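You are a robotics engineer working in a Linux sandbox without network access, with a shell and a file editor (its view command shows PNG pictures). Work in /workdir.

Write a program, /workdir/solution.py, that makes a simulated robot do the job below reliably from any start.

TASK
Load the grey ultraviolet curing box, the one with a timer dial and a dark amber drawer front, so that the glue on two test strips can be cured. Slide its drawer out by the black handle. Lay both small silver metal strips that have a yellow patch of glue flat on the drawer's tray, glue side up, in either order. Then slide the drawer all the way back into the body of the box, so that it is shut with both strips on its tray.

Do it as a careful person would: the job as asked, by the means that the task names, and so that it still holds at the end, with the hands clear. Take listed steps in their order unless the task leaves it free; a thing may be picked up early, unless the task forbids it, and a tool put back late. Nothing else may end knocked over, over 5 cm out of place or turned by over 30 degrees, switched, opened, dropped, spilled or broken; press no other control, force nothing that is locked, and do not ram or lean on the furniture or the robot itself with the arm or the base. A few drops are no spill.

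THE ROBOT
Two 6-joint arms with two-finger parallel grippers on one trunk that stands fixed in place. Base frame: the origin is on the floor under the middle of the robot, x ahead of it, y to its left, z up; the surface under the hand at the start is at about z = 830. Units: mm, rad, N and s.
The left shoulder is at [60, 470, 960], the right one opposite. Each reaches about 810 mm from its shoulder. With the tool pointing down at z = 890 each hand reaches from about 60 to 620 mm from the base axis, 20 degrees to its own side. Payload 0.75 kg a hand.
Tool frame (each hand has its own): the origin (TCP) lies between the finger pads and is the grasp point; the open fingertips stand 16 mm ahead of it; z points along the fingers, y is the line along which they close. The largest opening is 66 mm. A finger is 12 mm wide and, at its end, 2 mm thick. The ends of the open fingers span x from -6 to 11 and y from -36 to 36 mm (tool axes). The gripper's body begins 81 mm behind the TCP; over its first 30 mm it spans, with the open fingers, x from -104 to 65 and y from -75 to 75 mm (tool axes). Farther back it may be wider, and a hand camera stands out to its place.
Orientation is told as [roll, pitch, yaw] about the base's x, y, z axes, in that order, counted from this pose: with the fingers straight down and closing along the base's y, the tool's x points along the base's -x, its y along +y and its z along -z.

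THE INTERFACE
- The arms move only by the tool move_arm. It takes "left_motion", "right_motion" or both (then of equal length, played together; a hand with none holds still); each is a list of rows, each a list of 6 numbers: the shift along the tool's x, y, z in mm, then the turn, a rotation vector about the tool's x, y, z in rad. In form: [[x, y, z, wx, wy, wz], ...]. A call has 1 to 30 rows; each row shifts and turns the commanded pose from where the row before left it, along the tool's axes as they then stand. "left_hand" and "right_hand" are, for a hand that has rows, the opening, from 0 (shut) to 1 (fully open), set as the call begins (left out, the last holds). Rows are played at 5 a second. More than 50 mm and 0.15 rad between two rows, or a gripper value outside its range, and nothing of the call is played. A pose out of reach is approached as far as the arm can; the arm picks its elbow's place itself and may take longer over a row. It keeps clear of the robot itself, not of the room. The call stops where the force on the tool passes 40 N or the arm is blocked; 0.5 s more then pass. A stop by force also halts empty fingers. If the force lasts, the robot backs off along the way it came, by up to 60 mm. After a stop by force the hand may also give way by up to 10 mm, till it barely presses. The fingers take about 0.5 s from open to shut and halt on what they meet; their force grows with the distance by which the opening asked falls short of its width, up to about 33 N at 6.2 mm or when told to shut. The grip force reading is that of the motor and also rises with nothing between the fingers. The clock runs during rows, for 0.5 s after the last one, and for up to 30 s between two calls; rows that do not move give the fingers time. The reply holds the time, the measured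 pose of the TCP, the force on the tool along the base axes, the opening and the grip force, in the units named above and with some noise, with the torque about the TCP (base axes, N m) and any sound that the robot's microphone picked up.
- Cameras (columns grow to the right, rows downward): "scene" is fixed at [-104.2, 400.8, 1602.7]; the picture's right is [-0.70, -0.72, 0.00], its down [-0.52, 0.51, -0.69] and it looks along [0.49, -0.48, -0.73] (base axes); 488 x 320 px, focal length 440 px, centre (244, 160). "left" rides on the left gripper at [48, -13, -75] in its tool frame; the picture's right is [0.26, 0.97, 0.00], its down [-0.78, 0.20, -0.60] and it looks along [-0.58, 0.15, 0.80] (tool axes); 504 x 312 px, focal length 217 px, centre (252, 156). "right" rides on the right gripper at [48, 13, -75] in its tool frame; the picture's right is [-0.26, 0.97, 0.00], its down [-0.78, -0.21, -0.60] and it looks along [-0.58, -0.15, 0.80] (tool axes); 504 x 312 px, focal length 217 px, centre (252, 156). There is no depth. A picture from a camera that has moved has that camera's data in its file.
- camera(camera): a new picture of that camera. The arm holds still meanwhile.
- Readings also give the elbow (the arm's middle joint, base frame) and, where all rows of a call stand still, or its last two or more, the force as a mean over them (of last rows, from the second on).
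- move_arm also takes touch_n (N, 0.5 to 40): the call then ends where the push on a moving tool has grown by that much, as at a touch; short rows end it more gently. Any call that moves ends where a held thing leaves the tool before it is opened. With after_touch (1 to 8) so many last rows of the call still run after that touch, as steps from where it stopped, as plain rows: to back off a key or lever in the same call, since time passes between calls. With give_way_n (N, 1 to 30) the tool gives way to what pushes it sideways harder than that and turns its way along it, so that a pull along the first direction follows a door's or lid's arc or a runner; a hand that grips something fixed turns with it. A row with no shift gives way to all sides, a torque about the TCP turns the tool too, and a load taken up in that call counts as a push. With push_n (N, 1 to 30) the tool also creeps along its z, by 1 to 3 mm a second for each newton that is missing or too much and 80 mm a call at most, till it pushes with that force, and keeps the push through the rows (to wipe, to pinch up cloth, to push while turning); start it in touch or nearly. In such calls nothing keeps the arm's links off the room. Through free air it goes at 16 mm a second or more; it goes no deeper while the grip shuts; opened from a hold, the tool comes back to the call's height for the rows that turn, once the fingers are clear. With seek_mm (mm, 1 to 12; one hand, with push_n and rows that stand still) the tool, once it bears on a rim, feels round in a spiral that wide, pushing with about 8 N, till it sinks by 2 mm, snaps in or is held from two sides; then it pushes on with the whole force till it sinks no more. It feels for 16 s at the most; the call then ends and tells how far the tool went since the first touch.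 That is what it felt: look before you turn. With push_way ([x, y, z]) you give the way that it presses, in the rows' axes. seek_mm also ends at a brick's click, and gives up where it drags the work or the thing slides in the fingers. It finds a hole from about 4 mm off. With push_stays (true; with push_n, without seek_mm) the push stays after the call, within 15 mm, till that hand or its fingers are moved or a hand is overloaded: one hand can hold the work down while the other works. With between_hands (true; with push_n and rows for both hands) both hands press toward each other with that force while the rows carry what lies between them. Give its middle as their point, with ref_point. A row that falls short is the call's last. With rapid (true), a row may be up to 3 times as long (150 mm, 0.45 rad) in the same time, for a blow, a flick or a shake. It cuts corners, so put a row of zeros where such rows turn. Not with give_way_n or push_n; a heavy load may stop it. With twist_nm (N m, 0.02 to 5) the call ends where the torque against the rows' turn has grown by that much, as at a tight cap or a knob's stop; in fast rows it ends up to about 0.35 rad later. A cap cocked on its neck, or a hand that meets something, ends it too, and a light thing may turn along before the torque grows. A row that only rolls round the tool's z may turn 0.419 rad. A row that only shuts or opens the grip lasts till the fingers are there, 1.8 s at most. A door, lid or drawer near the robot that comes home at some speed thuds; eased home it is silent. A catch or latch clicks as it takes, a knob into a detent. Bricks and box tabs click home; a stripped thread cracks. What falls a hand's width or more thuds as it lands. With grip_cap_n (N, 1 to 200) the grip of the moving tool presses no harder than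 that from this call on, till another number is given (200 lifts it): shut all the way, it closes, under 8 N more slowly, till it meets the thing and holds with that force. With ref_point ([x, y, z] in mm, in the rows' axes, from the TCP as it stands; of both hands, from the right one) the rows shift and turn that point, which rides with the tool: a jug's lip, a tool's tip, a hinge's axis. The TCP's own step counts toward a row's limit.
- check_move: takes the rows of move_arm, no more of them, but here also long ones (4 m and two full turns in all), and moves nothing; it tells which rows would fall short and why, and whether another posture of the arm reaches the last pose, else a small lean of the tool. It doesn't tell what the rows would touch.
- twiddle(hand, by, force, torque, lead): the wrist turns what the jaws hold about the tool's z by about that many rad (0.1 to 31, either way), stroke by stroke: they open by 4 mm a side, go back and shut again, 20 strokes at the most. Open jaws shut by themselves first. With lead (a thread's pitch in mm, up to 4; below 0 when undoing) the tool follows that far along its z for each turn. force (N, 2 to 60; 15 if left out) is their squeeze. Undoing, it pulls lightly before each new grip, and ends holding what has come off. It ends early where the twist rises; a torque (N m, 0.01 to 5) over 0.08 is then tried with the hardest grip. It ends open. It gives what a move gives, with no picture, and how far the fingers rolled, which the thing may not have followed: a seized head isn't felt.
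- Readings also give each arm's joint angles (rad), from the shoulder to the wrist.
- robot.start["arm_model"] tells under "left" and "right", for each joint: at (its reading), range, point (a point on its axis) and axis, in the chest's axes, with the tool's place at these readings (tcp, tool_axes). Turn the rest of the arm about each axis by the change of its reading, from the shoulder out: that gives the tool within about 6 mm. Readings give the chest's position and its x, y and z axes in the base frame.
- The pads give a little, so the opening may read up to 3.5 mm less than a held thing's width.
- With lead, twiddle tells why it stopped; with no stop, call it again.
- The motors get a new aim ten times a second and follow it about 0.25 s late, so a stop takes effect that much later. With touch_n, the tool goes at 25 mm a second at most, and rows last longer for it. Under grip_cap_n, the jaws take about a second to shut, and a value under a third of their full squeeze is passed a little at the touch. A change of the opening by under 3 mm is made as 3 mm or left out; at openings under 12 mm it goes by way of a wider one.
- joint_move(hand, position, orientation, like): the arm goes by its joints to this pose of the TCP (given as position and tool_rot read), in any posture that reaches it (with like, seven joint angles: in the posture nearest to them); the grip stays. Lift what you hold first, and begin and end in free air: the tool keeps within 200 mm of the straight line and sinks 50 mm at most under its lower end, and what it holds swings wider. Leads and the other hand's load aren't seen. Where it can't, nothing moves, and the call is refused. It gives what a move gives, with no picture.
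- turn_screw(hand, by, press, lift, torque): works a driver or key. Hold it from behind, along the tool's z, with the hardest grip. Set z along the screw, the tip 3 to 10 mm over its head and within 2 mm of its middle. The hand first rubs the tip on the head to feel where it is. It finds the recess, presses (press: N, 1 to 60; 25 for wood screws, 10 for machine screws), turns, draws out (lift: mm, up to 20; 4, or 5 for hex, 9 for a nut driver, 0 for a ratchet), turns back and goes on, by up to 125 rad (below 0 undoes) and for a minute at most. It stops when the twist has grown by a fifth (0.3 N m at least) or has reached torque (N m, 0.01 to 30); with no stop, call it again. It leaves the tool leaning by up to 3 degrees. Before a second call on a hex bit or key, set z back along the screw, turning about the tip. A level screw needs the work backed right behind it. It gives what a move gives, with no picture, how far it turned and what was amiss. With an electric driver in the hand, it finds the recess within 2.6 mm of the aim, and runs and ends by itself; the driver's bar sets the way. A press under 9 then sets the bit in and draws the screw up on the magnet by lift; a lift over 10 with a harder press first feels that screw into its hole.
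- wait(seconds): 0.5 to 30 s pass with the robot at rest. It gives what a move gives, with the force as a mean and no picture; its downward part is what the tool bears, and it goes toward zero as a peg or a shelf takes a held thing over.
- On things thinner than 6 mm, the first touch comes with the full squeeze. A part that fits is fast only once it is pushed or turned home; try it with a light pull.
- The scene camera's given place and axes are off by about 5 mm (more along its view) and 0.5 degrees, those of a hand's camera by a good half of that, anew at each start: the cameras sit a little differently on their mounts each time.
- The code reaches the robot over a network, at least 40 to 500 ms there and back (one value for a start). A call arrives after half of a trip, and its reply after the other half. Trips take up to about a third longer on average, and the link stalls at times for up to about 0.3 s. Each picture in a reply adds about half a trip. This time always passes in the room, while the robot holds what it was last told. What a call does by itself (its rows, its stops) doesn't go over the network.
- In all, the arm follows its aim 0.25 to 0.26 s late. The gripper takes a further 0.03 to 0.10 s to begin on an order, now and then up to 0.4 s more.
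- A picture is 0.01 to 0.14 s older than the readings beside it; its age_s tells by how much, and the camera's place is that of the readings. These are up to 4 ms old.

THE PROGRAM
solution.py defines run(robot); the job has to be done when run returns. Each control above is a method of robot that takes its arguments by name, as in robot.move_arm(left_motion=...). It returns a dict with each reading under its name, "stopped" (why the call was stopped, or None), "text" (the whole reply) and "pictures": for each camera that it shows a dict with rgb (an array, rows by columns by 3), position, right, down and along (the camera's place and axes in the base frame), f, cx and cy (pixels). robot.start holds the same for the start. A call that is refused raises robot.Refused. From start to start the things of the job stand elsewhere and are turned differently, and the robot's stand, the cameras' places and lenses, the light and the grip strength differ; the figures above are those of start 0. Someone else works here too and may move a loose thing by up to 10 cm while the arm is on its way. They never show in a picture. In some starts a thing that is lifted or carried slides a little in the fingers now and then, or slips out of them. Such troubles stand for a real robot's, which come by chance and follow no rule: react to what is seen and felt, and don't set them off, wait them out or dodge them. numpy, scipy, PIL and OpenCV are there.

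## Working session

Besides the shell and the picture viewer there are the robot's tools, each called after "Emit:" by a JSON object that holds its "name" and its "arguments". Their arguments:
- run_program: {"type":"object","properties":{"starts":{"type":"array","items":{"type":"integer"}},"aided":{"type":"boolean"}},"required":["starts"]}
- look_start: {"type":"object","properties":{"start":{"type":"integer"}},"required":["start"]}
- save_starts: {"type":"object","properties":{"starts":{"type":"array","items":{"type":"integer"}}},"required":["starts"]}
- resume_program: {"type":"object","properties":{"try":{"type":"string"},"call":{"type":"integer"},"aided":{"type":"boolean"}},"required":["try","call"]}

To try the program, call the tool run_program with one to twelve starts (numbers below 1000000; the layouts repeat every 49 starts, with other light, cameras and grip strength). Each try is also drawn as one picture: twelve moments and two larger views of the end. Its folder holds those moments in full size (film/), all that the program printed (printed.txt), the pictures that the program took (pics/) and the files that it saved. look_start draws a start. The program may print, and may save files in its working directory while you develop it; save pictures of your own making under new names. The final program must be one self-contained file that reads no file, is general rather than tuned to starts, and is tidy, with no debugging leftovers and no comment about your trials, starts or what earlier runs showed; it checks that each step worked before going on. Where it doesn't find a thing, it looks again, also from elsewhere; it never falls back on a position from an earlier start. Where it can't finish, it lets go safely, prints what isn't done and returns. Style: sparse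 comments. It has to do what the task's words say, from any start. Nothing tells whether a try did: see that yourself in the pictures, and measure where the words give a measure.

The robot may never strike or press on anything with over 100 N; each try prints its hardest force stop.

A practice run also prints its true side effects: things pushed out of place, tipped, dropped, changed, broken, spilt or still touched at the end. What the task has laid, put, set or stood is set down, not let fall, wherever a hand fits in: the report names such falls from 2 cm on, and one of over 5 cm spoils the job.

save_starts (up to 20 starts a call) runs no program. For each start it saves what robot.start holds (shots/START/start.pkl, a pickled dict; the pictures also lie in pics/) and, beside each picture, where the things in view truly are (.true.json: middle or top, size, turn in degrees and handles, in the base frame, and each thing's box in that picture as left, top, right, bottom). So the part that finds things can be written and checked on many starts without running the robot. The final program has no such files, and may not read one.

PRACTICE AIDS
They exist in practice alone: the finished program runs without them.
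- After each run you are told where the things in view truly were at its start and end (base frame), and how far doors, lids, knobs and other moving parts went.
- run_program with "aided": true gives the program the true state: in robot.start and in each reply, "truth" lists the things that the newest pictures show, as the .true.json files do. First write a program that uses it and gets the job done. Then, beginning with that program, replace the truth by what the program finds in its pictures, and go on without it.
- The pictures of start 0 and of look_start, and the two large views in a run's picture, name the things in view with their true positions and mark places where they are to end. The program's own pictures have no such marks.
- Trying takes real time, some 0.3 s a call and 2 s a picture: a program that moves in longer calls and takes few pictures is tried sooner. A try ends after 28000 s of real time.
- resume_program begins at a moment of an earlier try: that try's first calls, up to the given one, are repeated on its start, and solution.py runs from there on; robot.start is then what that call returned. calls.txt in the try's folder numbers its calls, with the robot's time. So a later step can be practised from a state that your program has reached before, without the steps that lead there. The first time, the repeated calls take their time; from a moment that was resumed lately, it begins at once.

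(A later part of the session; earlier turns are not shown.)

```bash
cd /workdir && ls && wc -l src/*.py && cat build.sh && cat src/00_head.py src/10_arm.py src/20_view.py
```

```text
build.sh
exp
lib.py
mont.py
pics
runs
shots
shots.py
solution.py
src
start0
tab.py
tmp
  117 src/00_head.py
  207 src/10_arm.py
  197 src/20_view.py
  141 src/30_box.py
   78 src/40_strip.py
  149 src/50_room.py
  175 src/60_plan.py
   79 src/65_scene.py
  340 src/70_job.py
 1483 total
#!/bin/bash
# usage: build.sh [extra files]
cd /workdir; cat src/*.py "$@" > solution.py; cat src/*.py > lib.py
"""Loads the ultraviolet curing box: drawer out, both glued strips onto its tray, drawer in.

The hands' readings are off by several degrees, so each arm is first calibrated against the
box's front panel. A pose is (x, y, z, azimuth, tilt, spin) of the point between the fingertips.
Units are mm and rad.
"""
import itertools
from dataclasses import astuple, dataclass, replace

import cv2
import numpy as np
from scipy.ndimage import map_coordinates
from scipy.optimize import least_squares
from scipy.spatial.transform import Rotation

DEG = np.pi / 180
BENCH_Z = 830.0
TIP = np.array([3.5, 0.0, 16.0])
TIP_HALF = 4.75
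FULL_OPENING = 66.0

# The curing box, from the middle of the shut drawer's handle; x points into the box.
HANDLE_Z = 890.0
TRAY_Z = 862.0
TRAVEL = 200.0


class Stuck(Exception):
    """The job cannot go on."""


def wrap(angle):
    return (angle + np.pi) % (2 * np.pi) - np.pi


def turn(angle, i, j):
    angle = np.asarray(angle, float)
    m = np.broadcast_to(np.eye(3), angle.shape + (3, 3)).copy()
    m[..., i, i] = m[..., j, j] = np.cos(angle)
    m[..., j, i] = np.sin(angle)
    m[..., i, j] = -np.sin(angle)
    return m


def rot_z(angle):
    return turn(angle, 0, 1)


def rot_y(angle):
    return turn(angle, 2, 0)


def rot_vec(vector):
    return cv2.Rodrigues(np.asarray(vector, float))[0]


def heading(angle):
    return np.array([np.cos(angle), np.sin(angle), 0.0])


def tool_frame(pose):
    """The TCP and the tool's axes at one pose or many."""
    pose = np.asarray(pose, float)
    axes = rot_z(pose[..., 3]) @ rot_y(np.pi - pose[..., 4]) @ rot_z(pose[..., 5])
    return pose[..., :3] - axes @ TIP, axes


def shifted(pose, offset):
    return pose + np.r_[offset, 0, 0, 0]


def raised(pose, height):
    return shifted(pose, [0, 0, height])


def backed_off(pose, distance):
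    along = tool_frame(pose)[1][..., 2]
    return pose - distance * np.concatenate([along, 0 * along], -1)


def span(a, b):
    """How far the hand moves between poses, with turns counted at its rim."""
    d = np.asarray(b) - np.asarray(a)
    return np.sqrt((d[..., :3] ** 2).sum(-1) + 200 ** 2 * (d[..., 3:] ** 2).sum(-1))


def between(a, b, step):
    count = max(1, int(np.ceil(span(a, b) / step)))
    return a + np.outer(np.arange(1, count + 1) / count, b - a)


@dataclass
class Place:
    """Where a thing stands on a level surface."""
    x: float
    y: float
    z: float
    yaw: float

    @property
    def origin(self):
        return np.array([self.x, self.y, self.z])

    def to_base(self, points):
        return np.asarray(points, float) @ rot_z(self.yaw).T + self.origin

    def to_own(self, points):
        return (np.asarray(points, float) - self.origin) @ rot_z(self.yaw)

    def moved(self, shift):
        return Place(*(self.origin + shift), self.yaw)

    def distance(self, other):
        return np.linalg.norm(self.origin - other.origin)

    def pose(self, x, y, z, azimuth, tilt, spin=0.0):
        return np.r_[self.to_base([x, y, z]), self.yaw + azimuth, tilt, spin]


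class Arm:
    """One arm's kinematics and calibration, and moves that allow for its joints' friction."""

    JOINTS = [0, 1, 3, 4, 5, 6]
    FRICTION = np.array([[-0.2, 0.17, -0.55, -0.3, -0.4, -0.2], [0.2, 0.8, 0.45, 0.35, 0.3, 0.2]]) * DEG
    SHOULDER_LOAD = 1.14 * DEG / 300
    STRETCHED = 58 * DEG

    def __init__(self, robot, name):
        self.robot, self.name, self.reply = robot, name, robot.start
        model = robot.start["arm_model"][name]
        chest = np.array(robot.start["chest position"])
        points = np.array(model["point"])[self.JOINTS] + chest
        tcp = np.array(model["tcp"]) + chest
        axes = Rotation.from_matrix(np.array(model["tool_axes"]).T).as_matrix()
        self.shoulder = points[1]
        self.lengths = np.linalg.norm(np.diff([points[1], points[2], points[4], tcp], axis=0), axis=1)

        self.command = self.aim = self.inverse(tcp, axes)
        own_axes = self.joint_axes(self.command)[0]
        self.signs = np.sign((own_axes * np.array(model["axis"])[self.JOINTS]).sum(1))
        self.zero = self.command - self.signs * np.array(model["at"])[self.JOINTS]
        ranges = np.array(model["range"])[self.JOINTS]
        self.limits = np.sort(ranges * self.signs[:, None] + self.zero[:, None], axis=1)

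        picture = robot.start["pictures"][name]
        self.camera_at = (np.array(picture["position"]) - tcp) @ axes
        self.camera_axes = axes.T @ np.array([picture[k] for k in ("right", "down", "along")]).T
        self.outline_shift = np.zeros(3)
        self.mount = np.zeros(6)
        self.offsets = np.zeros(6)
        self.doubt = np.full(6, 0.3)
        self.spin = 0.0
        self.outline_shift = self.mount[:3] = fit_mount(View(picture, self))
        self.open_view = View(picture, self)

    def links(self, q):
        """The elbow, the wrist, the TCP and the tool's axes."""
        q = np.moveaxis(np.asarray(q, float), -1, 0)
        upper = rot_z(q[0]) @ rot_y(q[1])
        fore = upper @ rot_y(q[2])
        axes = fore @ rot_z(q[3]) @ rot_y(q[4]) @ rot_z(q[5])
        elbow = self.shoulder + self.lengths[0] * upper[..., 2]
        wrist = elbow + self.lengths[1] * fore[..., 2]
        return elbow, wrist, wrist + self.lengths[2] * axes[..., 2], axes

    def forward(self, q):
        return self.links(q)[2:]

    def inverse(self, tcp, axes):
        """Joint angles with the elbow up; NaN where the wrist is out of reach."""
        a, b, c = self.lengths
        w = tcp - c * axes[..., 2] - self.shoulder
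        cosine = ((w ** 2).sum(-1) - a * a - b * b) / (2 * a * b)
        bend = np.arccos(np.where(np.abs(cosine) <= 1, cosine, np.nan))
        waist = np.arctan2(w[..., 1], w[..., 0])
        lean = (np.arctan2(np.hypot(w[..., 0], w[..., 1]), w[..., 2])
                - np.arctan2(b * np.sin(bend), a + b * np.cos(bend)))
        m = np.swapaxes(rot_z(waist) @ rot_y(lean + bend), -1, -2) @ axes
        return np.stack([waist, lean, bend, np.arctan2(m[..., 1, 2], m[..., 0, 2]),
                         np.arccos(np.clip(m[..., 2, 2], -1, 1)),
                         np.arctan2(m[..., 2, 1], -m[..., 2, 0])], -1)

    def joint_axes(self, q):
        """Each joint's axis and a point on it."""
        elbow, wrist, _, axes = self.links(q)
        side = rot_z(q[0])[:, 1]
        along = (wrist - elbow) / self.lengths[1]
        return (np.array([[0, 0, 1], side, side, along, axes @ rot_z(-q[5])[:, 1], axes[:, 2]]),
                np.array([self.shoulder, self.shoulder, elbow, wrist, wrist, wrist]))

    def solve(self, poses):
        """The joint readings at which the hand truly has these poses."""
        return self.inverse(*tool_frame(poses)) - self.offsets

    def ease(self, q):
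        """How far the joints keep from their limits, from a stretched elbow and from a straight wrist."""
        limits = np.minimum(q - self.limits[:, 0], self.limits[:, 1] - q).min(-1) - 5 * DEG
        elbow, wrist = 0.42 * (q[..., 2] - 17 * DEG), q[..., 4] - 13 * DEG
        return np.nan_to_num(np.minimum(limits, np.minimum(elbow, wrist)), nan=-1)

    def bearing(self, point):
        return np.arctan2(point[1] - self.shoulder[1], point[0] - self.shoulder[0])

    @property
    def joints(self):
        return self.signs * np.array(self.reply[self.name + "_joint angles"])[self.JOINTS] + self.zero

    @property
    def width(self):
        return self.reply[self.name + "_width"]

    @property
    def tip(self):
        tcp, axes = self.forward(self.joints + self.offsets)
        return tcp + axes @ TIP

    @property
    def pose(self):
        axes = self.forward(self.joints + self.offsets)[1] @ rot_z(-self.spin)
        bearing = self.bearing(self.tip)
        azimuth = bearing + wrap(np.arctan2(-axes[0, 1], axes[1, 1]) - bearing)
        return np.r_[self.tip, azimuth, np.arctan2(-axes[2, 0], -axes[2, 2]), self.spin]

    def dead_band(self, q):
        """How far a command must lead each joint to move it down, and to move it up."""
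        low, high = self.FRICTION.copy()
        low[1] -= self.SHOULDER_LOAD * np.hypot(*(self.links(q)[1] - self.shoulder)[:2])
        return low, high

    def play(self, commands, opening=None):
        """Plays joint commands as rows and lets the arm come to rest; False if they were cut short."""
        rows = []
        tcp, axes = self.forward(self.command)
        for q in commands:
            goal, goal_axes = self.forward(q)
            twist = Rotation.from_matrix(axes.T @ goal_axes).as_rotvec()
            parts = int(max(np.linalg.norm(goal - tcp) / 48, np.linalg.norm(twist) / 0.14)) + 1
            for _ in range(parts):
                rows.append((np.r_[(goal - tcp) @ axes, twist] / parts).tolist())
                axes = axes @ rot_vec(twist / parts)
            tcp = goal
        rows += [[0.0] * 6] * 2
        self.command = np.array(commands[-1])
        hand = {} if opening is None else {self.name + "_hand": opening / FULL_OPENING}
        for first in range(0, len(rows), 30):
            self.reply = self.robot.move_arm(**{self.name + "_motion": rows[first:first + 30]}, **hand)
            if self.reply["stopped"]:
                self.command, self.doubt = self.joints, np.full(6, 20.0)
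                return False
        return True

    def follow(self, poses, opening=None, free=True):
        """Moves through poses; False if the hand is blocked or loses its load.

        Near full stretch the joints' friction alone can trip the force stop, so there the move is taken up again.
        """
        poses = np.array(poses)
        for _ in range(5):
            if self.attempt(poses, opening, free):
                return True
            if "force" not in self.reply["stopped"] or self.joints[2] > self.STRETCHED:
                break
            poses, free = poses[min(span(poses, self.pose).argmin() + 1, len(poses) - 1):], True
        return False

    def attempt(self, poses, opening, free):
        """A free move also shows where the command stands, which a stop leaves in doubt."""
        goals = self.solve(poses)
        if np.isnan(goals).any():
            raise Stuck("a pose is out of reach")
        previous = start = self.joints if free else self.aim
        lead = self.command - previous
        commands = []
        for q in goals:
            low, high = self.dead_band(q)
            lead = np.clip(lead + 6 * (q - previous), low, high)
            commands.append(q + lead)
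            previous = q
        self.aim, self.spin = previous, poses[-1][5]
        if not self.play(commands, opening):
            return False
        if free:
            sliding = (np.abs(previous - start) > 2 * DEG) & ((lead == low) | (lead == high))
            gain = sliding * self.doubt / (self.doubt + 1)
            self.command += gain * (self.joints - previous)
            self.doubt = self.doubt * (1 - gain) + 0.04
        return True

    def settle(self, pose):
        """Corrects what friction left of a move."""
        goal = self.solve(pose)
        low, high = self.dead_band(goal)
        for _ in range(4):
            error = goal - self.joints
            if np.linalg.norm(self.tip - pose[:3]) < 3 and np.abs(error[3:]).max() < 0.02:
                break
            lead = self.command - self.joints
            pushed = np.where(error > 0, np.maximum(lead, high - 0.1 * DEG), np.minimum(lead, low + 0.1 * DEG))
            moving = np.abs(error) > np.array([1, 1, 2, 4, 4, 6]) * 0.0018
            self.play([np.where(moving, goal + pushed, self.command)])
        self.aim = self.joints

    def touch_down(self, pose):
        """Lowers the fingertips till they bear lightly on what is under them, and gives the pose aimed at last."""
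        # A slight inward slant sets the elbow's friction against the shoulder's.
        above, aim = shifted(raised(pose, 17), 0.8 * heading(self.bearing(pose))), raised(pose, 9)
        if not self.follow(between(self.pose, above, 10)):
            return self.pose
        self.settle(above)
        self.follow(between(above, aim, 3), free=False)
        height, least_lag = self.tip[2], self.tip[2] - aim[2]
        while aim[2] > pose[2] - 18:
            aim = raised(aim, -2)
            if not self.follow([aim], free=False):
                return self.pose
            lag = self.tip[2] - aim[2]
            if height - self.tip[2] < 1 and lag > least_lag + 2.5:
                break
            height, least_lag = self.tip[2], min(least_lag, lag)
        return aim

    def grip(self, opening):
        self.play([self.command] * 2, opening)
        return self.width


class View:
    """A picture, its colour maps and where its camera stood."""

    FINGER = np.array([(-4, -3, 17), (12, -3, 17), (-4, 5, 17), (12, 5, 17), (-27, -2, -60),
                       (33, 3, -48), (33, 42, -48), (-27, 42, -64), (33, 42, -64), (33, 3, -64)], float)

    def __init__(self, picture, arm=None):
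        self.arm = arm
        self.focal = picture["f"]
        self.centre = np.array([picture["cx"], picture["cy"]]) - 0.5
        self.read_at = np.array(picture["position"], float)
        self.read_axes = np.array([picture[k] for k in ("right", "down", "along")]).T
        self.joints = arm.joints if arm else None
        self.width = arm.width if arm else None
        self.play = np.zeros(6)
        self.panel = None

        rgb = cv2.GaussianBlur(picture["rgb"].astype(np.float32), (0, 0), 0.7)
        lit = rgb[(rgb.min(2) > 30) & (rgb.max(2) < 245)]
        if len(lit) > 1000:
            rgb /= np.median(lit / lit.mean(1, keepdims=True), axis=0)
        self.rgb = rgb
        red, green, blue = np.moveaxis(rgb, -1, 0)
        total = red + green + blue + 40
        self.maps = {"dark": -0.3 * np.log(total),
                     "light": 0.3 * np.log(total),
                     "yellow": 1.5 * (np.minimum(red, green) - blue) / total,
                     "glue": 1.5 * (np.minimum(red, green) - blue) / total * (green > 0.72 * red) * (green > 60),
                     "red": 1.5 * (red - green) / total,
                     "green": 2 * (green - np.maximum(red, blue)) / total}
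        self.hidden = self.finger_mask()

    def finger_mask(self):
        mask = np.zeros(self.rgb.shape[:2], np.uint8)
        for side in (-1, 1) if self.arm else ():
            points = (self.FINGER + [0, self.width / 2, 0]) * [1, side, 1]
            eye = self.arm.camera_at + self.arm.outline_shift, self.arm.camera_axes
            cv2.fillConvexPoly(mask, cv2.convexHull(self.project(points, eye).astype(np.int32)), 1)
        return mask

    def camera(self, offsets=None, mount=None):
        """The camera's true place and axes, by the arm's calibration."""
        if not self.arm:
            return self.read_at, self.read_axes
        offsets = self.arm.offsets + self.play if offsets is None else offsets
        mount = self.arm.mount if mount is None else mount
        tcps, frames = self.arm.forward([self.joints, self.joints + offsets])
        at = (self.read_at - tcps[0]) @ frames[0] + mount[:3]
        return tcps[1] + frames[1] @ at, frames[1] @ rot_vec(mount[3:]) @ frames[0].T @ self.read_axes

    def project(self, points, eye=None):
        at, axes = eye or self.camera()
        seen = (points - at) @ axes
        return seen[..., :2] / np.maximum(seen[..., 2:], 3) * self.focal + self.centre

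    def ray_to(self, point):
        ray = point - self.camera()[0]
        return ray / np.linalg.norm(ray)

    def on_level(self, pixels, z, eye=None):
        """Where pixels' rays meet a level plane; NaN if they don't."""
        at, axes = eye or self.camera()
        flat = (np.asarray(pixels, float) - self.centre) / self.focal
        rays = flat @ axes[:, :2].T + axes[:, 2]
        reach = (z - at[2]) / np.where(np.abs(rays[..., 2:]) > 1e-6, rays[..., 2:], 1e-6)
        return at + rays * np.where(reach > 0, reach, np.nan)

    @staticmethod
    def sample(image, pixels, outside=None):
        where = [pixels[..., 1], pixels[..., 0]]
        if outside is None:
            return map_coordinates(image, where, order=1, mode="nearest")
        return map_coordinates(image, where, order=0, cval=outside)

    def covered(self, pixels):
        return self.sample(self.hidden, pixels, outside=1) > 0

    def blobs(self, colour, level, least=5):
        """The pixels of each patch of a colour, largest first."""
        mask = (self.maps[colour] > level).astype(np.uint8)
        count, labels, stats, _ = cv2.connectedComponentsWithStats(mask)
        order = sorted(range(1, count), key=lambda i: -stats[i, cv2.CC_STAT_AREA])
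        return [np.argwhere(labels == i)[:, ::-1] for i in order[:25] if stats[i, cv2.CC_STAT_AREA] >= least]

    def contrast(self, edges, eye, step, cap, masked=True):
        """How much stronger the edges' colours are a step inside them than a step outside."""
        inner, outer = (self.project(edges.points + k * edges.inward, eye) for k in (step, -step))
        seen = ~(self.covered(inner) | self.covered(outer)) if masked else True
        total = 0.0
        for colour in set(edges.colours):
            own = seen & (edges.colours == colour)
            rise = self.sample(self.maps[colour], inner[own]) - self.sample(self.maps[colour], outer[own])
            total += rise.clip(-cap, cap).sum()
        return total

    def match(self, edges, eye, radius, masked=True, least=0.04):
        """Finds each model edge along its normal: which were found, where, and the normals."""
        pixels = self.project(edges.points, eye)
        along = self.project(edges.points + edges.along, eye) - pixels
        along /= np.linalg.norm(along, axis=1, keepdims=True) + 1e-9
        normals = along[:, ::-1] * [-1, 1]
        inward = self.project(edges.points + edges.inward, eye) - pixels
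        normals *= np.sign((normals * inward).sum(1, keepdims=True))
        steps = np.arange(-radius - 1, radius + 1.01, 0.5)
        lines = pixels[:, None] + normals[:, None] * steps[:, None]
        profile = np.zeros(lines.shape[:2])
        for colour in set(edges.colours):
            own = edges.colours == colour
            for side in (-1, 0, 1):
                profile[own] += self.sample(self.maps[colour], lines[own] + side * along[own, None]) / 3
        rise = profile[:, 4:] - profile[:, :-4]
        if masked:
            covered = self.covered(lines)
            rise[covered[:, 4:] | covered[:, :-4] | self.covered(pixels)[:, None]] = 0
        steps = steps[2:-2]
        best = np.clip(np.argmax(rise * (1 - 0.4 * (steps / radius) ** 2), 1), 1, len(steps) - 2)
        before, peak, after = (rise[np.arange(len(best)), best + k] for k in (-1, 0, 1))
        fine = np.clip(0.5 * (before - after) / np.minimum(before - 2 * peak + after, -1e-6), -1, 1)
        found = peak > least
        hits = pixels + normals * (steps[best] + 0.5 * fine)[:, None]
        return found, hits[found], normals[found]

    def misfit(self, points, match, eye):
        found, hits, normals = match
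        return ((self.project(points[found], eye) - hits) * normals).sum(1)


@dataclass
class Edges:
    """Points on a model's edges, each with its direction, its coloured side and that colour."""
    points: np.ndarray
    along: np.ndarray
    inward: np.ndarray
    colours: np.ndarray

    @classmethod
    def line(cls, a, b, inside, colour, count):
        a, b = np.array(a, float), np.array(b, float)
        points = a + np.outer((np.arange(count) + 1) / (count + 1), b - a)
        along = (b - a) / np.linalg.norm(b - a)
        inward = inside - a - ((inside - a) @ along) * along
        return cls(points, np.tile(along, (count, 1)),
                   np.tile(inward / np.linalg.norm(inward), (count, 1)), np.full(count, colour, object))

    @classmethod
    def join(cls, parts):
        return cls(*(np.concatenate([getattr(p, k) for p in parts])
                     for k in ("points", "along", "inward", "colours")))

    @classmethod
    def polygon(cls, corners, colour, counts):
        corners = np.array(corners, float)
        return cls.join([cls.line(a, b, corners.mean(0), colour, n) for a, b, n in
                         zip(corners, np.roll(corners, -1, 0), itertools.cycle(counts))])

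    def placed(self, place):
        axes = rot_z(place.yaw)
        return Edges(place.to_base(self.points), self.along @ axes.T, self.inward @ axes.T, self.colours)


def robust_fit(residuals, start, scale):
    return least_squares(residuals, start, loss="cauchy", f_scale=scale, x_scale="jac", max_nfev=12).x


def finger_edges(arm, width):
    """The fingers' edges as the hand's camera sees them when they point down, in tool axes."""
    near = np.sign(arm.camera_at[1])
    end = [(8.3, -0.2, 16.3), (-1.2, 0.0, 16.1)]
    parts = []
    for side, first, last in ((near, (17.7, 2.1, -23.2), (-26.0, 6.7, -55.9)),
                              (-near, (16.5, 4.0, -25.5), (-23.3, 6.2, -42.8))):
        corners = (np.array([first, *end, last]) + [0, width / 2, 0]) * [1, side, 1]
        inside = np.array([3.0, side * (width / 2 + 2), -15.0])
        parts += [Edges.line(a, b, inside, "dark", n) for a, b, n in zip(corners, corners[1:], (10, 4, 14))]
    return Edges.join(parts)


def fit_mount(view):
    """How far a hand's camera sits off its place, from where the open fingers appear."""
    arm = view.arm
    edges = finger_edges(arm, view.width)

    def eye(shift):
        return arm.camera_at + shift, arm.camera_axes

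    def refined(shift):
        for radius in (4, 3, 2):
            match = view.match(edges, eye(shift), radius, masked=False, least=0.025)
            shift = robust_fit(lambda s: np.r_[view.misfit(edges.points, match, eye(s)), s / 10], shift, radius / 4)
        return (np.abs(view.misfit(edges.points, match, eye(shift))) < 0.8).sum(), shift

    grid = np.array(list(itertools.product(np.arange(-6, 6.1, 1.5), np.arange(-6, 6.1, 1.5), range(-12, 13, 3))))
    best = sorted(grid @ arm.camera_axes.T, key=lambda s: view.contrast(edges, eye(s), 1.5, 0.06, masked=False))[-8:]
    count, shift = max(map(refined, best), key=lambda fit: fit[0])
    return shift if count >= 36 else np.zeros(3)
```

```bash
cd /workdir && cat src/70_job.py exp/dev.py
```

```text
def degrees(*poses):
    return np.array(poses) * [1, 1, 1, DEG, DEG, DEG]


PARKED = dict(zip(("left", "right"), degrees((300, 500, 1085, 0, 0, 0), (280, -300, 1085, 0, 0, 0))))
SEARCH_POSES = degrees((260, 150, 1080, -20, 60, 0), (230, 250, 1100, -35, 55, 0), (250, 60, 1100, -30, 50, 0),
                       (220, 330, 1120, 0, 60, 0), (260, -20, 1110, -55, 55, 0))
# From the shut handle: poses that see the box's front, and stretches of bench as x, y and half their sides.
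FRONT_POSES = {"left": degrees((-130, 40, 1000, -20, 48, 0), (-120, 110, 960, -45, 40, 0), (-170, 0, 1020, -30, 35, 0)),
               "right": degrees((-200, -200, 1030, 20, 40, 0), (-130, -120, 950, 45, 40, 0),
                                (-150, -150, 950, 75, 25, 0), (-160, -60, 1000, 35, 35, 0),
                                (-110, -170, 990, 60, 45, 0))}
AREAS = ((-90, -280, 90, 120), (130, -280, 150, 80), (-90, -60, 90, 120), (-130, -480, 70, 100), (-90, 150, 90, 120))
DRAWER_POSES = degrees((-60, 30, 1000, -15, 32, 0), (-50, 70, 990, -40, 30, 0))
HANDLE_TILT = 62 * DEG
HANDLE_OPENING = 40.0
OPEN = TRAVEL - 1


def rectangle(half_x, half_y):
    return np.array([(x * half_x, y * half_y, 0.0) for x in (-1, 0, 1) for y in (-1, 0, 1)])


class Job:
    def __init__(self, robot):
        self.robot = robot
        self.left, self.right = self.arms = [Arm(robot, "left"), Arm(robot, "right")]
        self.scene = Scene()
        self.views = []
        self.out = list(self.arms)

    def do(self):
        self.locate_box()
        self.locate_analyser()
        for _ in range(24):
            if not self.locate_strips():
                self.uncover("a strip is not to be found")
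            elif not all(map(self.scene.stowed, self.scene.strips)):
                self.advance()
            elif self.scene.opening < OPEN / 2 or self.confirm_strips():
                self.slide_drawer(0)
                return
        raise Stuck("the strips do not get onto the tray")

    # Moving and looking

    def go(self, arm, pose, opening=FULL_OPENING):
        """Brings an empty hand to a pose, with the other hand parked; False if there is no free way."""
        other = self.arms[arm is self.left]
        if other in self.out:
            self.park(other)
        self.out = [arm]
        parked = Block(Place(*PARKED[other.name][:3], 0), (-110, -110, -20), (130, 110, 400))
        return self.travel(arm, pose, opening, self.scene.blocks() + [parked])

    def travel(self, arm, pose, opening, blocks):
        narrow = min(opening, arm.width)
        for _ in range(3):
            corners = Room(arm, blocks, narrow).route(arm.pose, pose)
            if corners is None:
                return False
            if all(arm.follow(between(arm.pose, corner, 40), narrow) for corner in corners):
                if opening > narrow + 3:
                    arm.grip(opening)
                return True
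        raise Stuck(f"the {arm.name} arm is blocked")

    def park(self, arm):
        if not self.travel(arm, PARKED[arm.name], FULL_OPENING, self.scene.blocks()):
            raise Stuck(f"the {arm.name} arm finds no way out")
        self.out.remove(arm)

    def picture(self, arm):
        return View(self.robot.camera(camera=arm.name)["pictures"][arm.name], arm)

    def view_of(self, arm, points, distance, earlier):
        """A picture of these points from a side unlike the earlier ones, or None."""
        room = Room(arm, self.scene.blocks(), FULL_OPENING)
        for pose, ray in room.viewpoints(points, distance, earlier)[:6]:
            if self.go(arm, pose):
                earlier.append(ray)
                return self.picture(arm)
        return None

    # Finding things

    def locate_box(self):
        """Finds the box and calibrates both arms against it."""
        scene = self.scene
        for pose in SEARCH_POSES:
            if self.go(self.left, pose):
                self.views.append(self.picture(self.left))
                scene.box = find_box(self.views[-1])
                if scene.box:
                    break
        else:
            raise Stuck("the curing box is not to be found")
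        scene.box = calibrate(scene.box, self.arms, self.views)
        for arm, wanted in ((self.left, 1), (self.right, 3)):
            count = 0
            for pose in FRONT_POSES[arm.name]:
                if count < wanted and self.go(arm, scene.box.pose(*pose)):
                    self.views.append(self.picture(arm))
                    if sight_box(self.views[-1], scene.box):
                        scene.box = calibrate(scene.box, self.arms, self.views)
                        count += 1
            if count < wanted - 1:
                raise Stuck(f"the {arm.name} camera does not make out the box")

    def locate_analyser(self):
        """Finds the instrument that hems in the bench to the right of the box."""
        scene, earlier = self.scene, []
        for pose in degrees((-170, -330, 1010, -10, 35, 0), (-190, -400, 1030, 10, 30, 0), (-170, -280, 1040, -35, 35, 0)):
            if len(scene.buttons) < 1 and self.go(self.right, scene.box.pose(*pose)):
                self.views.append(self.picture(self.right))
                scene.notice_analyser(self.views[-1])
        scene.surveyed = True
        for view in self.views:
            scene.notice_strips(view)

    def strip_near(self, view, point):
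        """Notes what a picture shows and gives the strip in it that lies at this point, or None."""
        seen = self.scene.notice_strips(view) if view else []
        self.fresh += seen
        return min((strip for strip in seen if np.linalg.norm(strip.origin - point) < 45),
                   key=lambda strip: np.linalg.norm(strip.origin - point), default=None)

    def inspect(self, point, arms, earlier=()):
        """Looks closely at a spot, once with each of these arms, till a strip shows there."""
        earlier = list(earlier)
        for arm in arms:
            strip = self.strip_near(self.view_of(arm, point + rectangle(40, 40) + [0, 0, 5], 120, earlier), point)
            if strip:
                return strip
        return None

    def locate_strips(self):
        """Follows the hints and searches the bench till both strips are known."""
        scene, checked = self.scene, []
        areas = [(scene.box.to_base(rectangle(*area[2:]) + [*area[:2], BENCH_Z + 5]), []) for area in AREAS]
        if scene.opening > OPEN / 2:
            areas.insert(0, (scene.drawer.to_base(rectangle(70, 100) + [135, 0, TRAY_Z + 5]), []))
        searches = iter(areas * 2)
        while len(scene.strips) < 2:
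            hint = scene.next_hint(checked)
            if hint is not None:
                checked.append(hint)
                self.inspect(hint, [self.right] * 2)
                continue
            points, earlier = next(searches, (None, None))
            if points is None:
                return False
            if earlier:
                checked.clear()
            view = self.view_of(self.right, points, 200, earlier)
            if view:
                scene.notice_strips(view)
        return True

    def confirm_strips(self):
        """Whether both strips have been seen on the tray since the last one was let go."""
        for i in range(2):
            strip = next((s for s in self.scene.strips if not any(s is seen for seen in self.fresh)), None)
            if strip and not self.inspect(strip.origin, [self.right, self.left, self.left, self.right]):
                self.scene.forget(strip)
        return len(self.scene.strips) == 2 and all(map(self.scene.stowed, self.scene.strips))

    # The strips

    fresh = []

    def uncover(self, trouble):
        """Shuts the drawer to get at the bench under it."""
        if self.scene.opening < OPEN / 2:
            raise Stuck(trouble)
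        self.slide_drawer(0)

    def advance(self):
        """Does the next step toward both strips lying on the tray."""
        scene, arm = self.scene, self.right
        shut = scene.opening < OPEN / 2
        opened = scene.slid(OPEN) if shut else scene
        waiting = [strip for strip in opened.strips if not opened.stowed(strip)]
        if shut:
            waiting = [strip for strip in waiting if not on_tray(strip)
                       and Spots(arm, opened.blocks(strip), [strip], PINCH_OPENING).best()[0] < 3]
            if not waiting:
                return self.slide_drawer(OPEN)
        tray = tray_spots(arm, opened.fixtures(), opened.drawer, list(filter(opened.stowed, opened.strips)))
        for move in self.moves(waiting, opened, tray):
            if move and self.go(arm, backed_off(move.start, HOVER), 0 if move.dragged else PINCH_OPENING):
                return self.shift(arm, move)
        return self.uncover("a strip is out of reach")

    def moves(self, waiting, opened, tray):
        """Moves that would help, best first; at last with less room to spare."""
        scene, arm = self.scene, self.right
        for slack in (0, 4, 7):
            def blocks(state, strip):
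                return [block if block.support else replace(block, margin=block.margin - slack)
                        for block in state.blocks(strip)]

            for strip in waiting if scene is opened else ():
                yield from itertools.islice(carries(arm, blocks(scene, strip), strip, tray), 2)
            for strip in waiting:
                yield restage(arm, blocks(scene, strip), opened.blocks(strip), scene.box, strip, tray)
                yield drag(arm, blocks(scene, strip), scene.box, strip)

    def shift(self, arm, move):
        """From above a strip: looks at it again, moves it if it still lies there, and sees where it ends."""
        scene = self.scene
        view = self.picture(arm)
        strip = self.strip_near(view, move.strip.origin)
        if not strip:
            hover = arm.pose
            strip = self.inspect(move.strip.origin, [arm] * 3, [view.ray_to(move.strip.origin)])
            if not strip:
                return scene.forget(move.strip)
            if move.suits(strip) and not self.go(arm, hover, 0 if move.dragged else PINCH_OPENING):
                return
        if not move.suits(strip):
            return
        scene.forget(strip)
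        self.fresh = []
        pressed, expected = (self.drag if move.dragged else self.carry)(arm, move, move.start_for(strip))
        self.withdraw(arm, pressed)
        scene.hints = ()
        view = self.picture(arm)
        if not self.strip_near(view, expected):
            self.inspect(expected, [arm] * 2, [view.ray_to(expected)])

    def withdraw(self, arm, pressed):
        clear = np.r_[pressed[:2], arm.tip[2], pressed[3:]]
        arm.follow(np.vstack([between(pressed, raised(clear, 14), 6),
                              between(raised(clear, 14), backed_off(clear, HOVER), 24)]), free=False)
        arm.grip(PINCH_OPENING)

    def drag(self, arm, move, start):
        pose = arm.touch_down(start)
        way = move.target.origin - move.strip.origin
        legs = int(np.linalg.norm(way) / 50) + 1
        for _ in range(legs):
            pressed = np.r_[pose[:2], arm.tip[2] - 9, pose[3:]]
            pose = shifted(pressed, way / legs)
            if not arm.follow(np.vstack([pressed, pressed, between(pressed, pose, 16)]), free=False):
                pose = arm.pose
                break
        return pose, move.strip.origin + np.r_[(arm.tip - start[:3])[:2], 0]

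    def holds_strip(self, arm):
        return 19 < arm.width < 30

    def carry(self, arm, move, start):
        pressed = arm.touch_down(start)
        arm.grip(0)
        if not self.holds_strip(arm):
            arm.grip(PINCH_OPENING)
            return pressed, move.strip.origin
        bias = np.clip(arm.tip[2] - start[2], -4, 8)
        lifted = np.r_[start[:2], move.way[0][2] + bias, start[3:]]
        going = arm.follow(between(pressed, lifted, 5), free=False)
        for corner in move.way[1:]:
            going = going and self.holds_strip(arm) and arm.follow(between(arm.pose, raised(corner, bias), 14))
        if going and self.holds_strip(arm):
            pressed = arm.touch_down(raised(move.end, max(bias - 4, 0)))
            arm.grip(RELEASE_OPENING)
            return pressed, move.target.origin
        return self.let_go(arm), np.r_[arm.tip[:2] + move.strip.origin[:2] - start[:2], self.level_under(arm)]

    def level_under(self, arm):
        x, y, _ = self.scene.drawer.to_own(arm.tip)
        return TRAY_Z if x > 37 and abs(y) < 140 else BENCH_Z

    def let_go(self, arm):
        """Sets down a strip that is still held, right where it is, and opens the fingers."""
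        pose = arm.pose
        if self.holds_strip(arm):
            pose = arm.touch_down(np.r_[pose[:2], self.level_under(arm) + TIP_HALF * np.sin(pose[4]), pose[3:]])
        arm.grip(RELEASE_OPENING)
        return pose

    # The drawer

    def handle_pose(self):
        return backed_off(self.scene.drawer.pose(0, 0, HANDLE_Z, 0, HANDLE_TILT, np.pi / 2), -11)

    def see_drawer(self):
        """Measures the drawer's opening from in front of it; None if it is not seen."""
        for pose in DRAWER_POSES:
            if self.go(self.left, self.scene.drawer.pose(*pose)):
                opening = drawer_opening(self.picture(self.left), self.scene.box, self.scene.opening)
                if opening is not None:
                    return opening
        return None

    def slide_drawer(self, goal):
        """Slides the drawer by its handle till it is seen to stand at this opening."""
        for _ in range(4):
            if not self.go(self.left, backed_off(self.handle_pose(), 70), HANDLE_OPENING):
                break
            held = self.pull(self.left, goal)
            seen = self.see_drawer()
            if seen is not None and not (held and goal):
                self.scene = self.scene.slid(np.clip(seen, 0, TRAVEL))
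            if abs(self.scene.opening - goal) < (8 if goal else 4):
                return
        raise Stuck("the drawer does not slide " + ("out" if goal else "shut"))

    def pull(self, arm, goal):
        """One go at the handle; True if it stayed in the fingers all the way."""
        grasp = self.handle_pose()
        arm.follow(between(arm.pose, grasp, 12))
        arm.settle(grasp)
        held = 3 < arm.grip(0) < 16
        if held:
            inward, first = heading(self.scene.box.yaw), arm.tip
            end = shifted(grasp, (self.scene.opening - goal + (-4 if goal else 10)) * inward)
            near = between(end, grasp, 28)[0]
            arm.follow(np.vstack([between(grasp, near, 12), between(near, end, 4)]), free=False)
            held = 3 < arm.width < 16
            self.scene = self.scene.slid(np.clip(self.scene.opening - (arm.tip - first) @ inward, 0, TRAVEL))
        arm.grip(HANDLE_OPENING)
        arm.follow(between(arm.pose, backed_off(arm.pose, 70), 12))
        return held

    def finish(self):
        for arm in list(self.out):
            self.park(arm)


def run(robot):
    job = Job(robot)
    try:
        job.do()
        print("Done: the drawer is shut with both strips on its tray.")
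    except (Stuck, robot.Refused) as trouble:
        print("Not done:", trouble)
    job.finish()


# ---- dev only
import pickle, time, json
np.set_printoptions(precision=1, suppress=True, linewidth=190)
LOG = []
def log(*a):
    LOG.append(' '.join(str(x) for x in a))
def fmt(p):
    return None if p is None else '(%.0f %.0f %.0f %.0f)' % (p.x, p.y, p.z, np.degrees(wrap(p.yaw)))
def fp(p):
    return '[' + ' '.join('%.0f' % v for v in np.r_[p[:3], np.degrees(p[3:])]) + ']'
class Rec:
    def __init__(s, robot):
        s._r = robot; s.start = robot.start; s.Refused = robot.Refused; s.n = 0; s.views = []; s.truth = robot.start.get('truth'); s.stops = []; s.calls = []; s.pics = 0
    def __getattr__(s, name):
        f = getattr(s._r, name)
        def g(**k):
            o = f(**k); s.n += 1; s.last = o; s.calls.append((name, k, {a: b for a, b in o.items() if a not in ('pictures', 'truth')})); s.pics += name == 'camera'
            if o.get('truth') and name == 'camera': s.truth = o['truth']
            if o.get('stopped'): log('  STOP', s.n, o['stopped'][:90]); s.stops.append('F' if 'force' in o['stopped'] else 'slip' if 'left the tool' in o['stopped'] else o['stopped'][:70])
            for key in o:
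                if 'sound' in key and o[key]: log('  SOUND', s.n, o[key])
            return o
        return g
def spy(cls, name, before=None, after=None):
    f = getattr(cls, name)
    def g(*a, **k):
        if before: before(*a, **k)
        o = f(*a, **k)
        if after: after(o, *a, **k)
        return o
    setattr(cls, name, g)
final_run = run
def run(robot):
    r = Rec(robot); J = []; S = []; t0 = time.process_time()
    def tr():
        return [(t['centre'], t['yaw']) for t in r.truth or [] if t['name'] == 'glued coupon']
    spy(Job, 'do', before=J.append)
    def pic(v, job, arm):
        r.views.append(dict(n=r.n, arm=arm.name, pic=r.last['pictures'][arm.name], reply={k: x for k, x in arm.reply.items() if k != 'pictures'}, offsets=arm.offsets, mount=arm.mount, scene=replace(job.scene).__dict__ | dict(box=job.scene.box and astuple(job.scene.box), strips=[astuple(s) for s in job.scene.strips]), truth=r.truth))
        v.n = r.n; log(' pic', r.n, arm.name, fp(arm.pose))
    spy(Job, 'picture', after=pic)
    spy(Job, 'go', after=lambda o, job, arm, pose, *a: o or log(' NOWAY', r.n, arm.name, fp(arm.pose), fp(pose)))
    spy(Job, 'locate_box', after=lambda o, job: log('box', fmt(job.scene.box), [bool(v.panel) for v in job.views], np.degrees(job.left.offsets), np.degrees(job.right.offsets)))
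    spy(Job, 'locate_analyser', after=lambda o, job: log('analyser', [job.scene.box.to_own(b) for b in job.scene.buttons]))
    spy(Scene, 'notice_strips', after=lambda o, sc, v: log('  seen', getattr(v, 'n', 0), [fmt(s) for s in o], 'hints', len(sc.hints), tr() if getattr(v, 'n', 0) == r.n else ''))
    sa = strip_at
    def strip_at2(v, p, l):
        o = sa(v, p, l); log('   fit', fmt(o[0]), '%.2f' % o[1], 'd%.0f' % np.linalg.norm(v.camera()[0] - p)); return o
    globals()['strip_at'] = strip_at2
    def sh(job, arm, m):
        log('SHIFT', r.n, 'drag' if m.dragged else 'carry', fmt(m.strip), '->', fmt(m.target), fp(m.start), fp(m.end), len(m.way or []))
    spy(Job, 'shift', before=sh)
    spy(Job, 'drag', before=lambda *a: S.append('d'))
    spy(Job, 'carry', before=lambda job, arm, m, s: S.append('T' if on_tray(m.target) else 'r'))
    spy(Job, 'let_go', before=lambda *a: (S.append('LETGO'), log(' LETGO', r.n)))
    spy(Job, 'inspect', before=lambda job, p, *a: (S.append('i'), log(' inspect', p)))
    spy(Job, 'pull', before=lambda job, arm, goal: S.append('O' if goal else 'S'), after=lambda o, job, arm, goal: log('PULL', r.n, goal, '%.1f' % job.scene.opening))
    spy(Job, 'see_drawer', after=lambda o, job: log(' drawer', o and round(o, 1), [t.get('now') for t in r.truth or [] if t['name'].endswith('box drawer')]))
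    spy(Arm, 'touch_down', after=lambda o, arm, p: log('  touch', r.n, 'aim %.0f' % (o[2] - p[2]), arm.tip - p[:3], arm.reply[arm.name + '_contact_force']))
    spy(Arm, 'settle', before=lambda arm, p: log('  presettle', r.n, arm.tip - p[:3], 'bend %.0f' % np.degrees(arm.joints[2])))
    spy(Arm, 'grip', after=lambda o, arm, w: log('  grip', r.n, arm.name, w, o))
    try:
        final_run(r)
    finally:
        open('log.txt', 'w').write('\n'.join(LOG) + '\n')
        pickle.dump(dict(calls=r.calls, views=r.views, start=r.start), open('data.pkl', 'wb'))
        print(' '.join(S), '| calls', r.n, 'pics', r.pics, 'cpu %.0f' % (time.process_time() - t0), ' '.join(r.stops))
```

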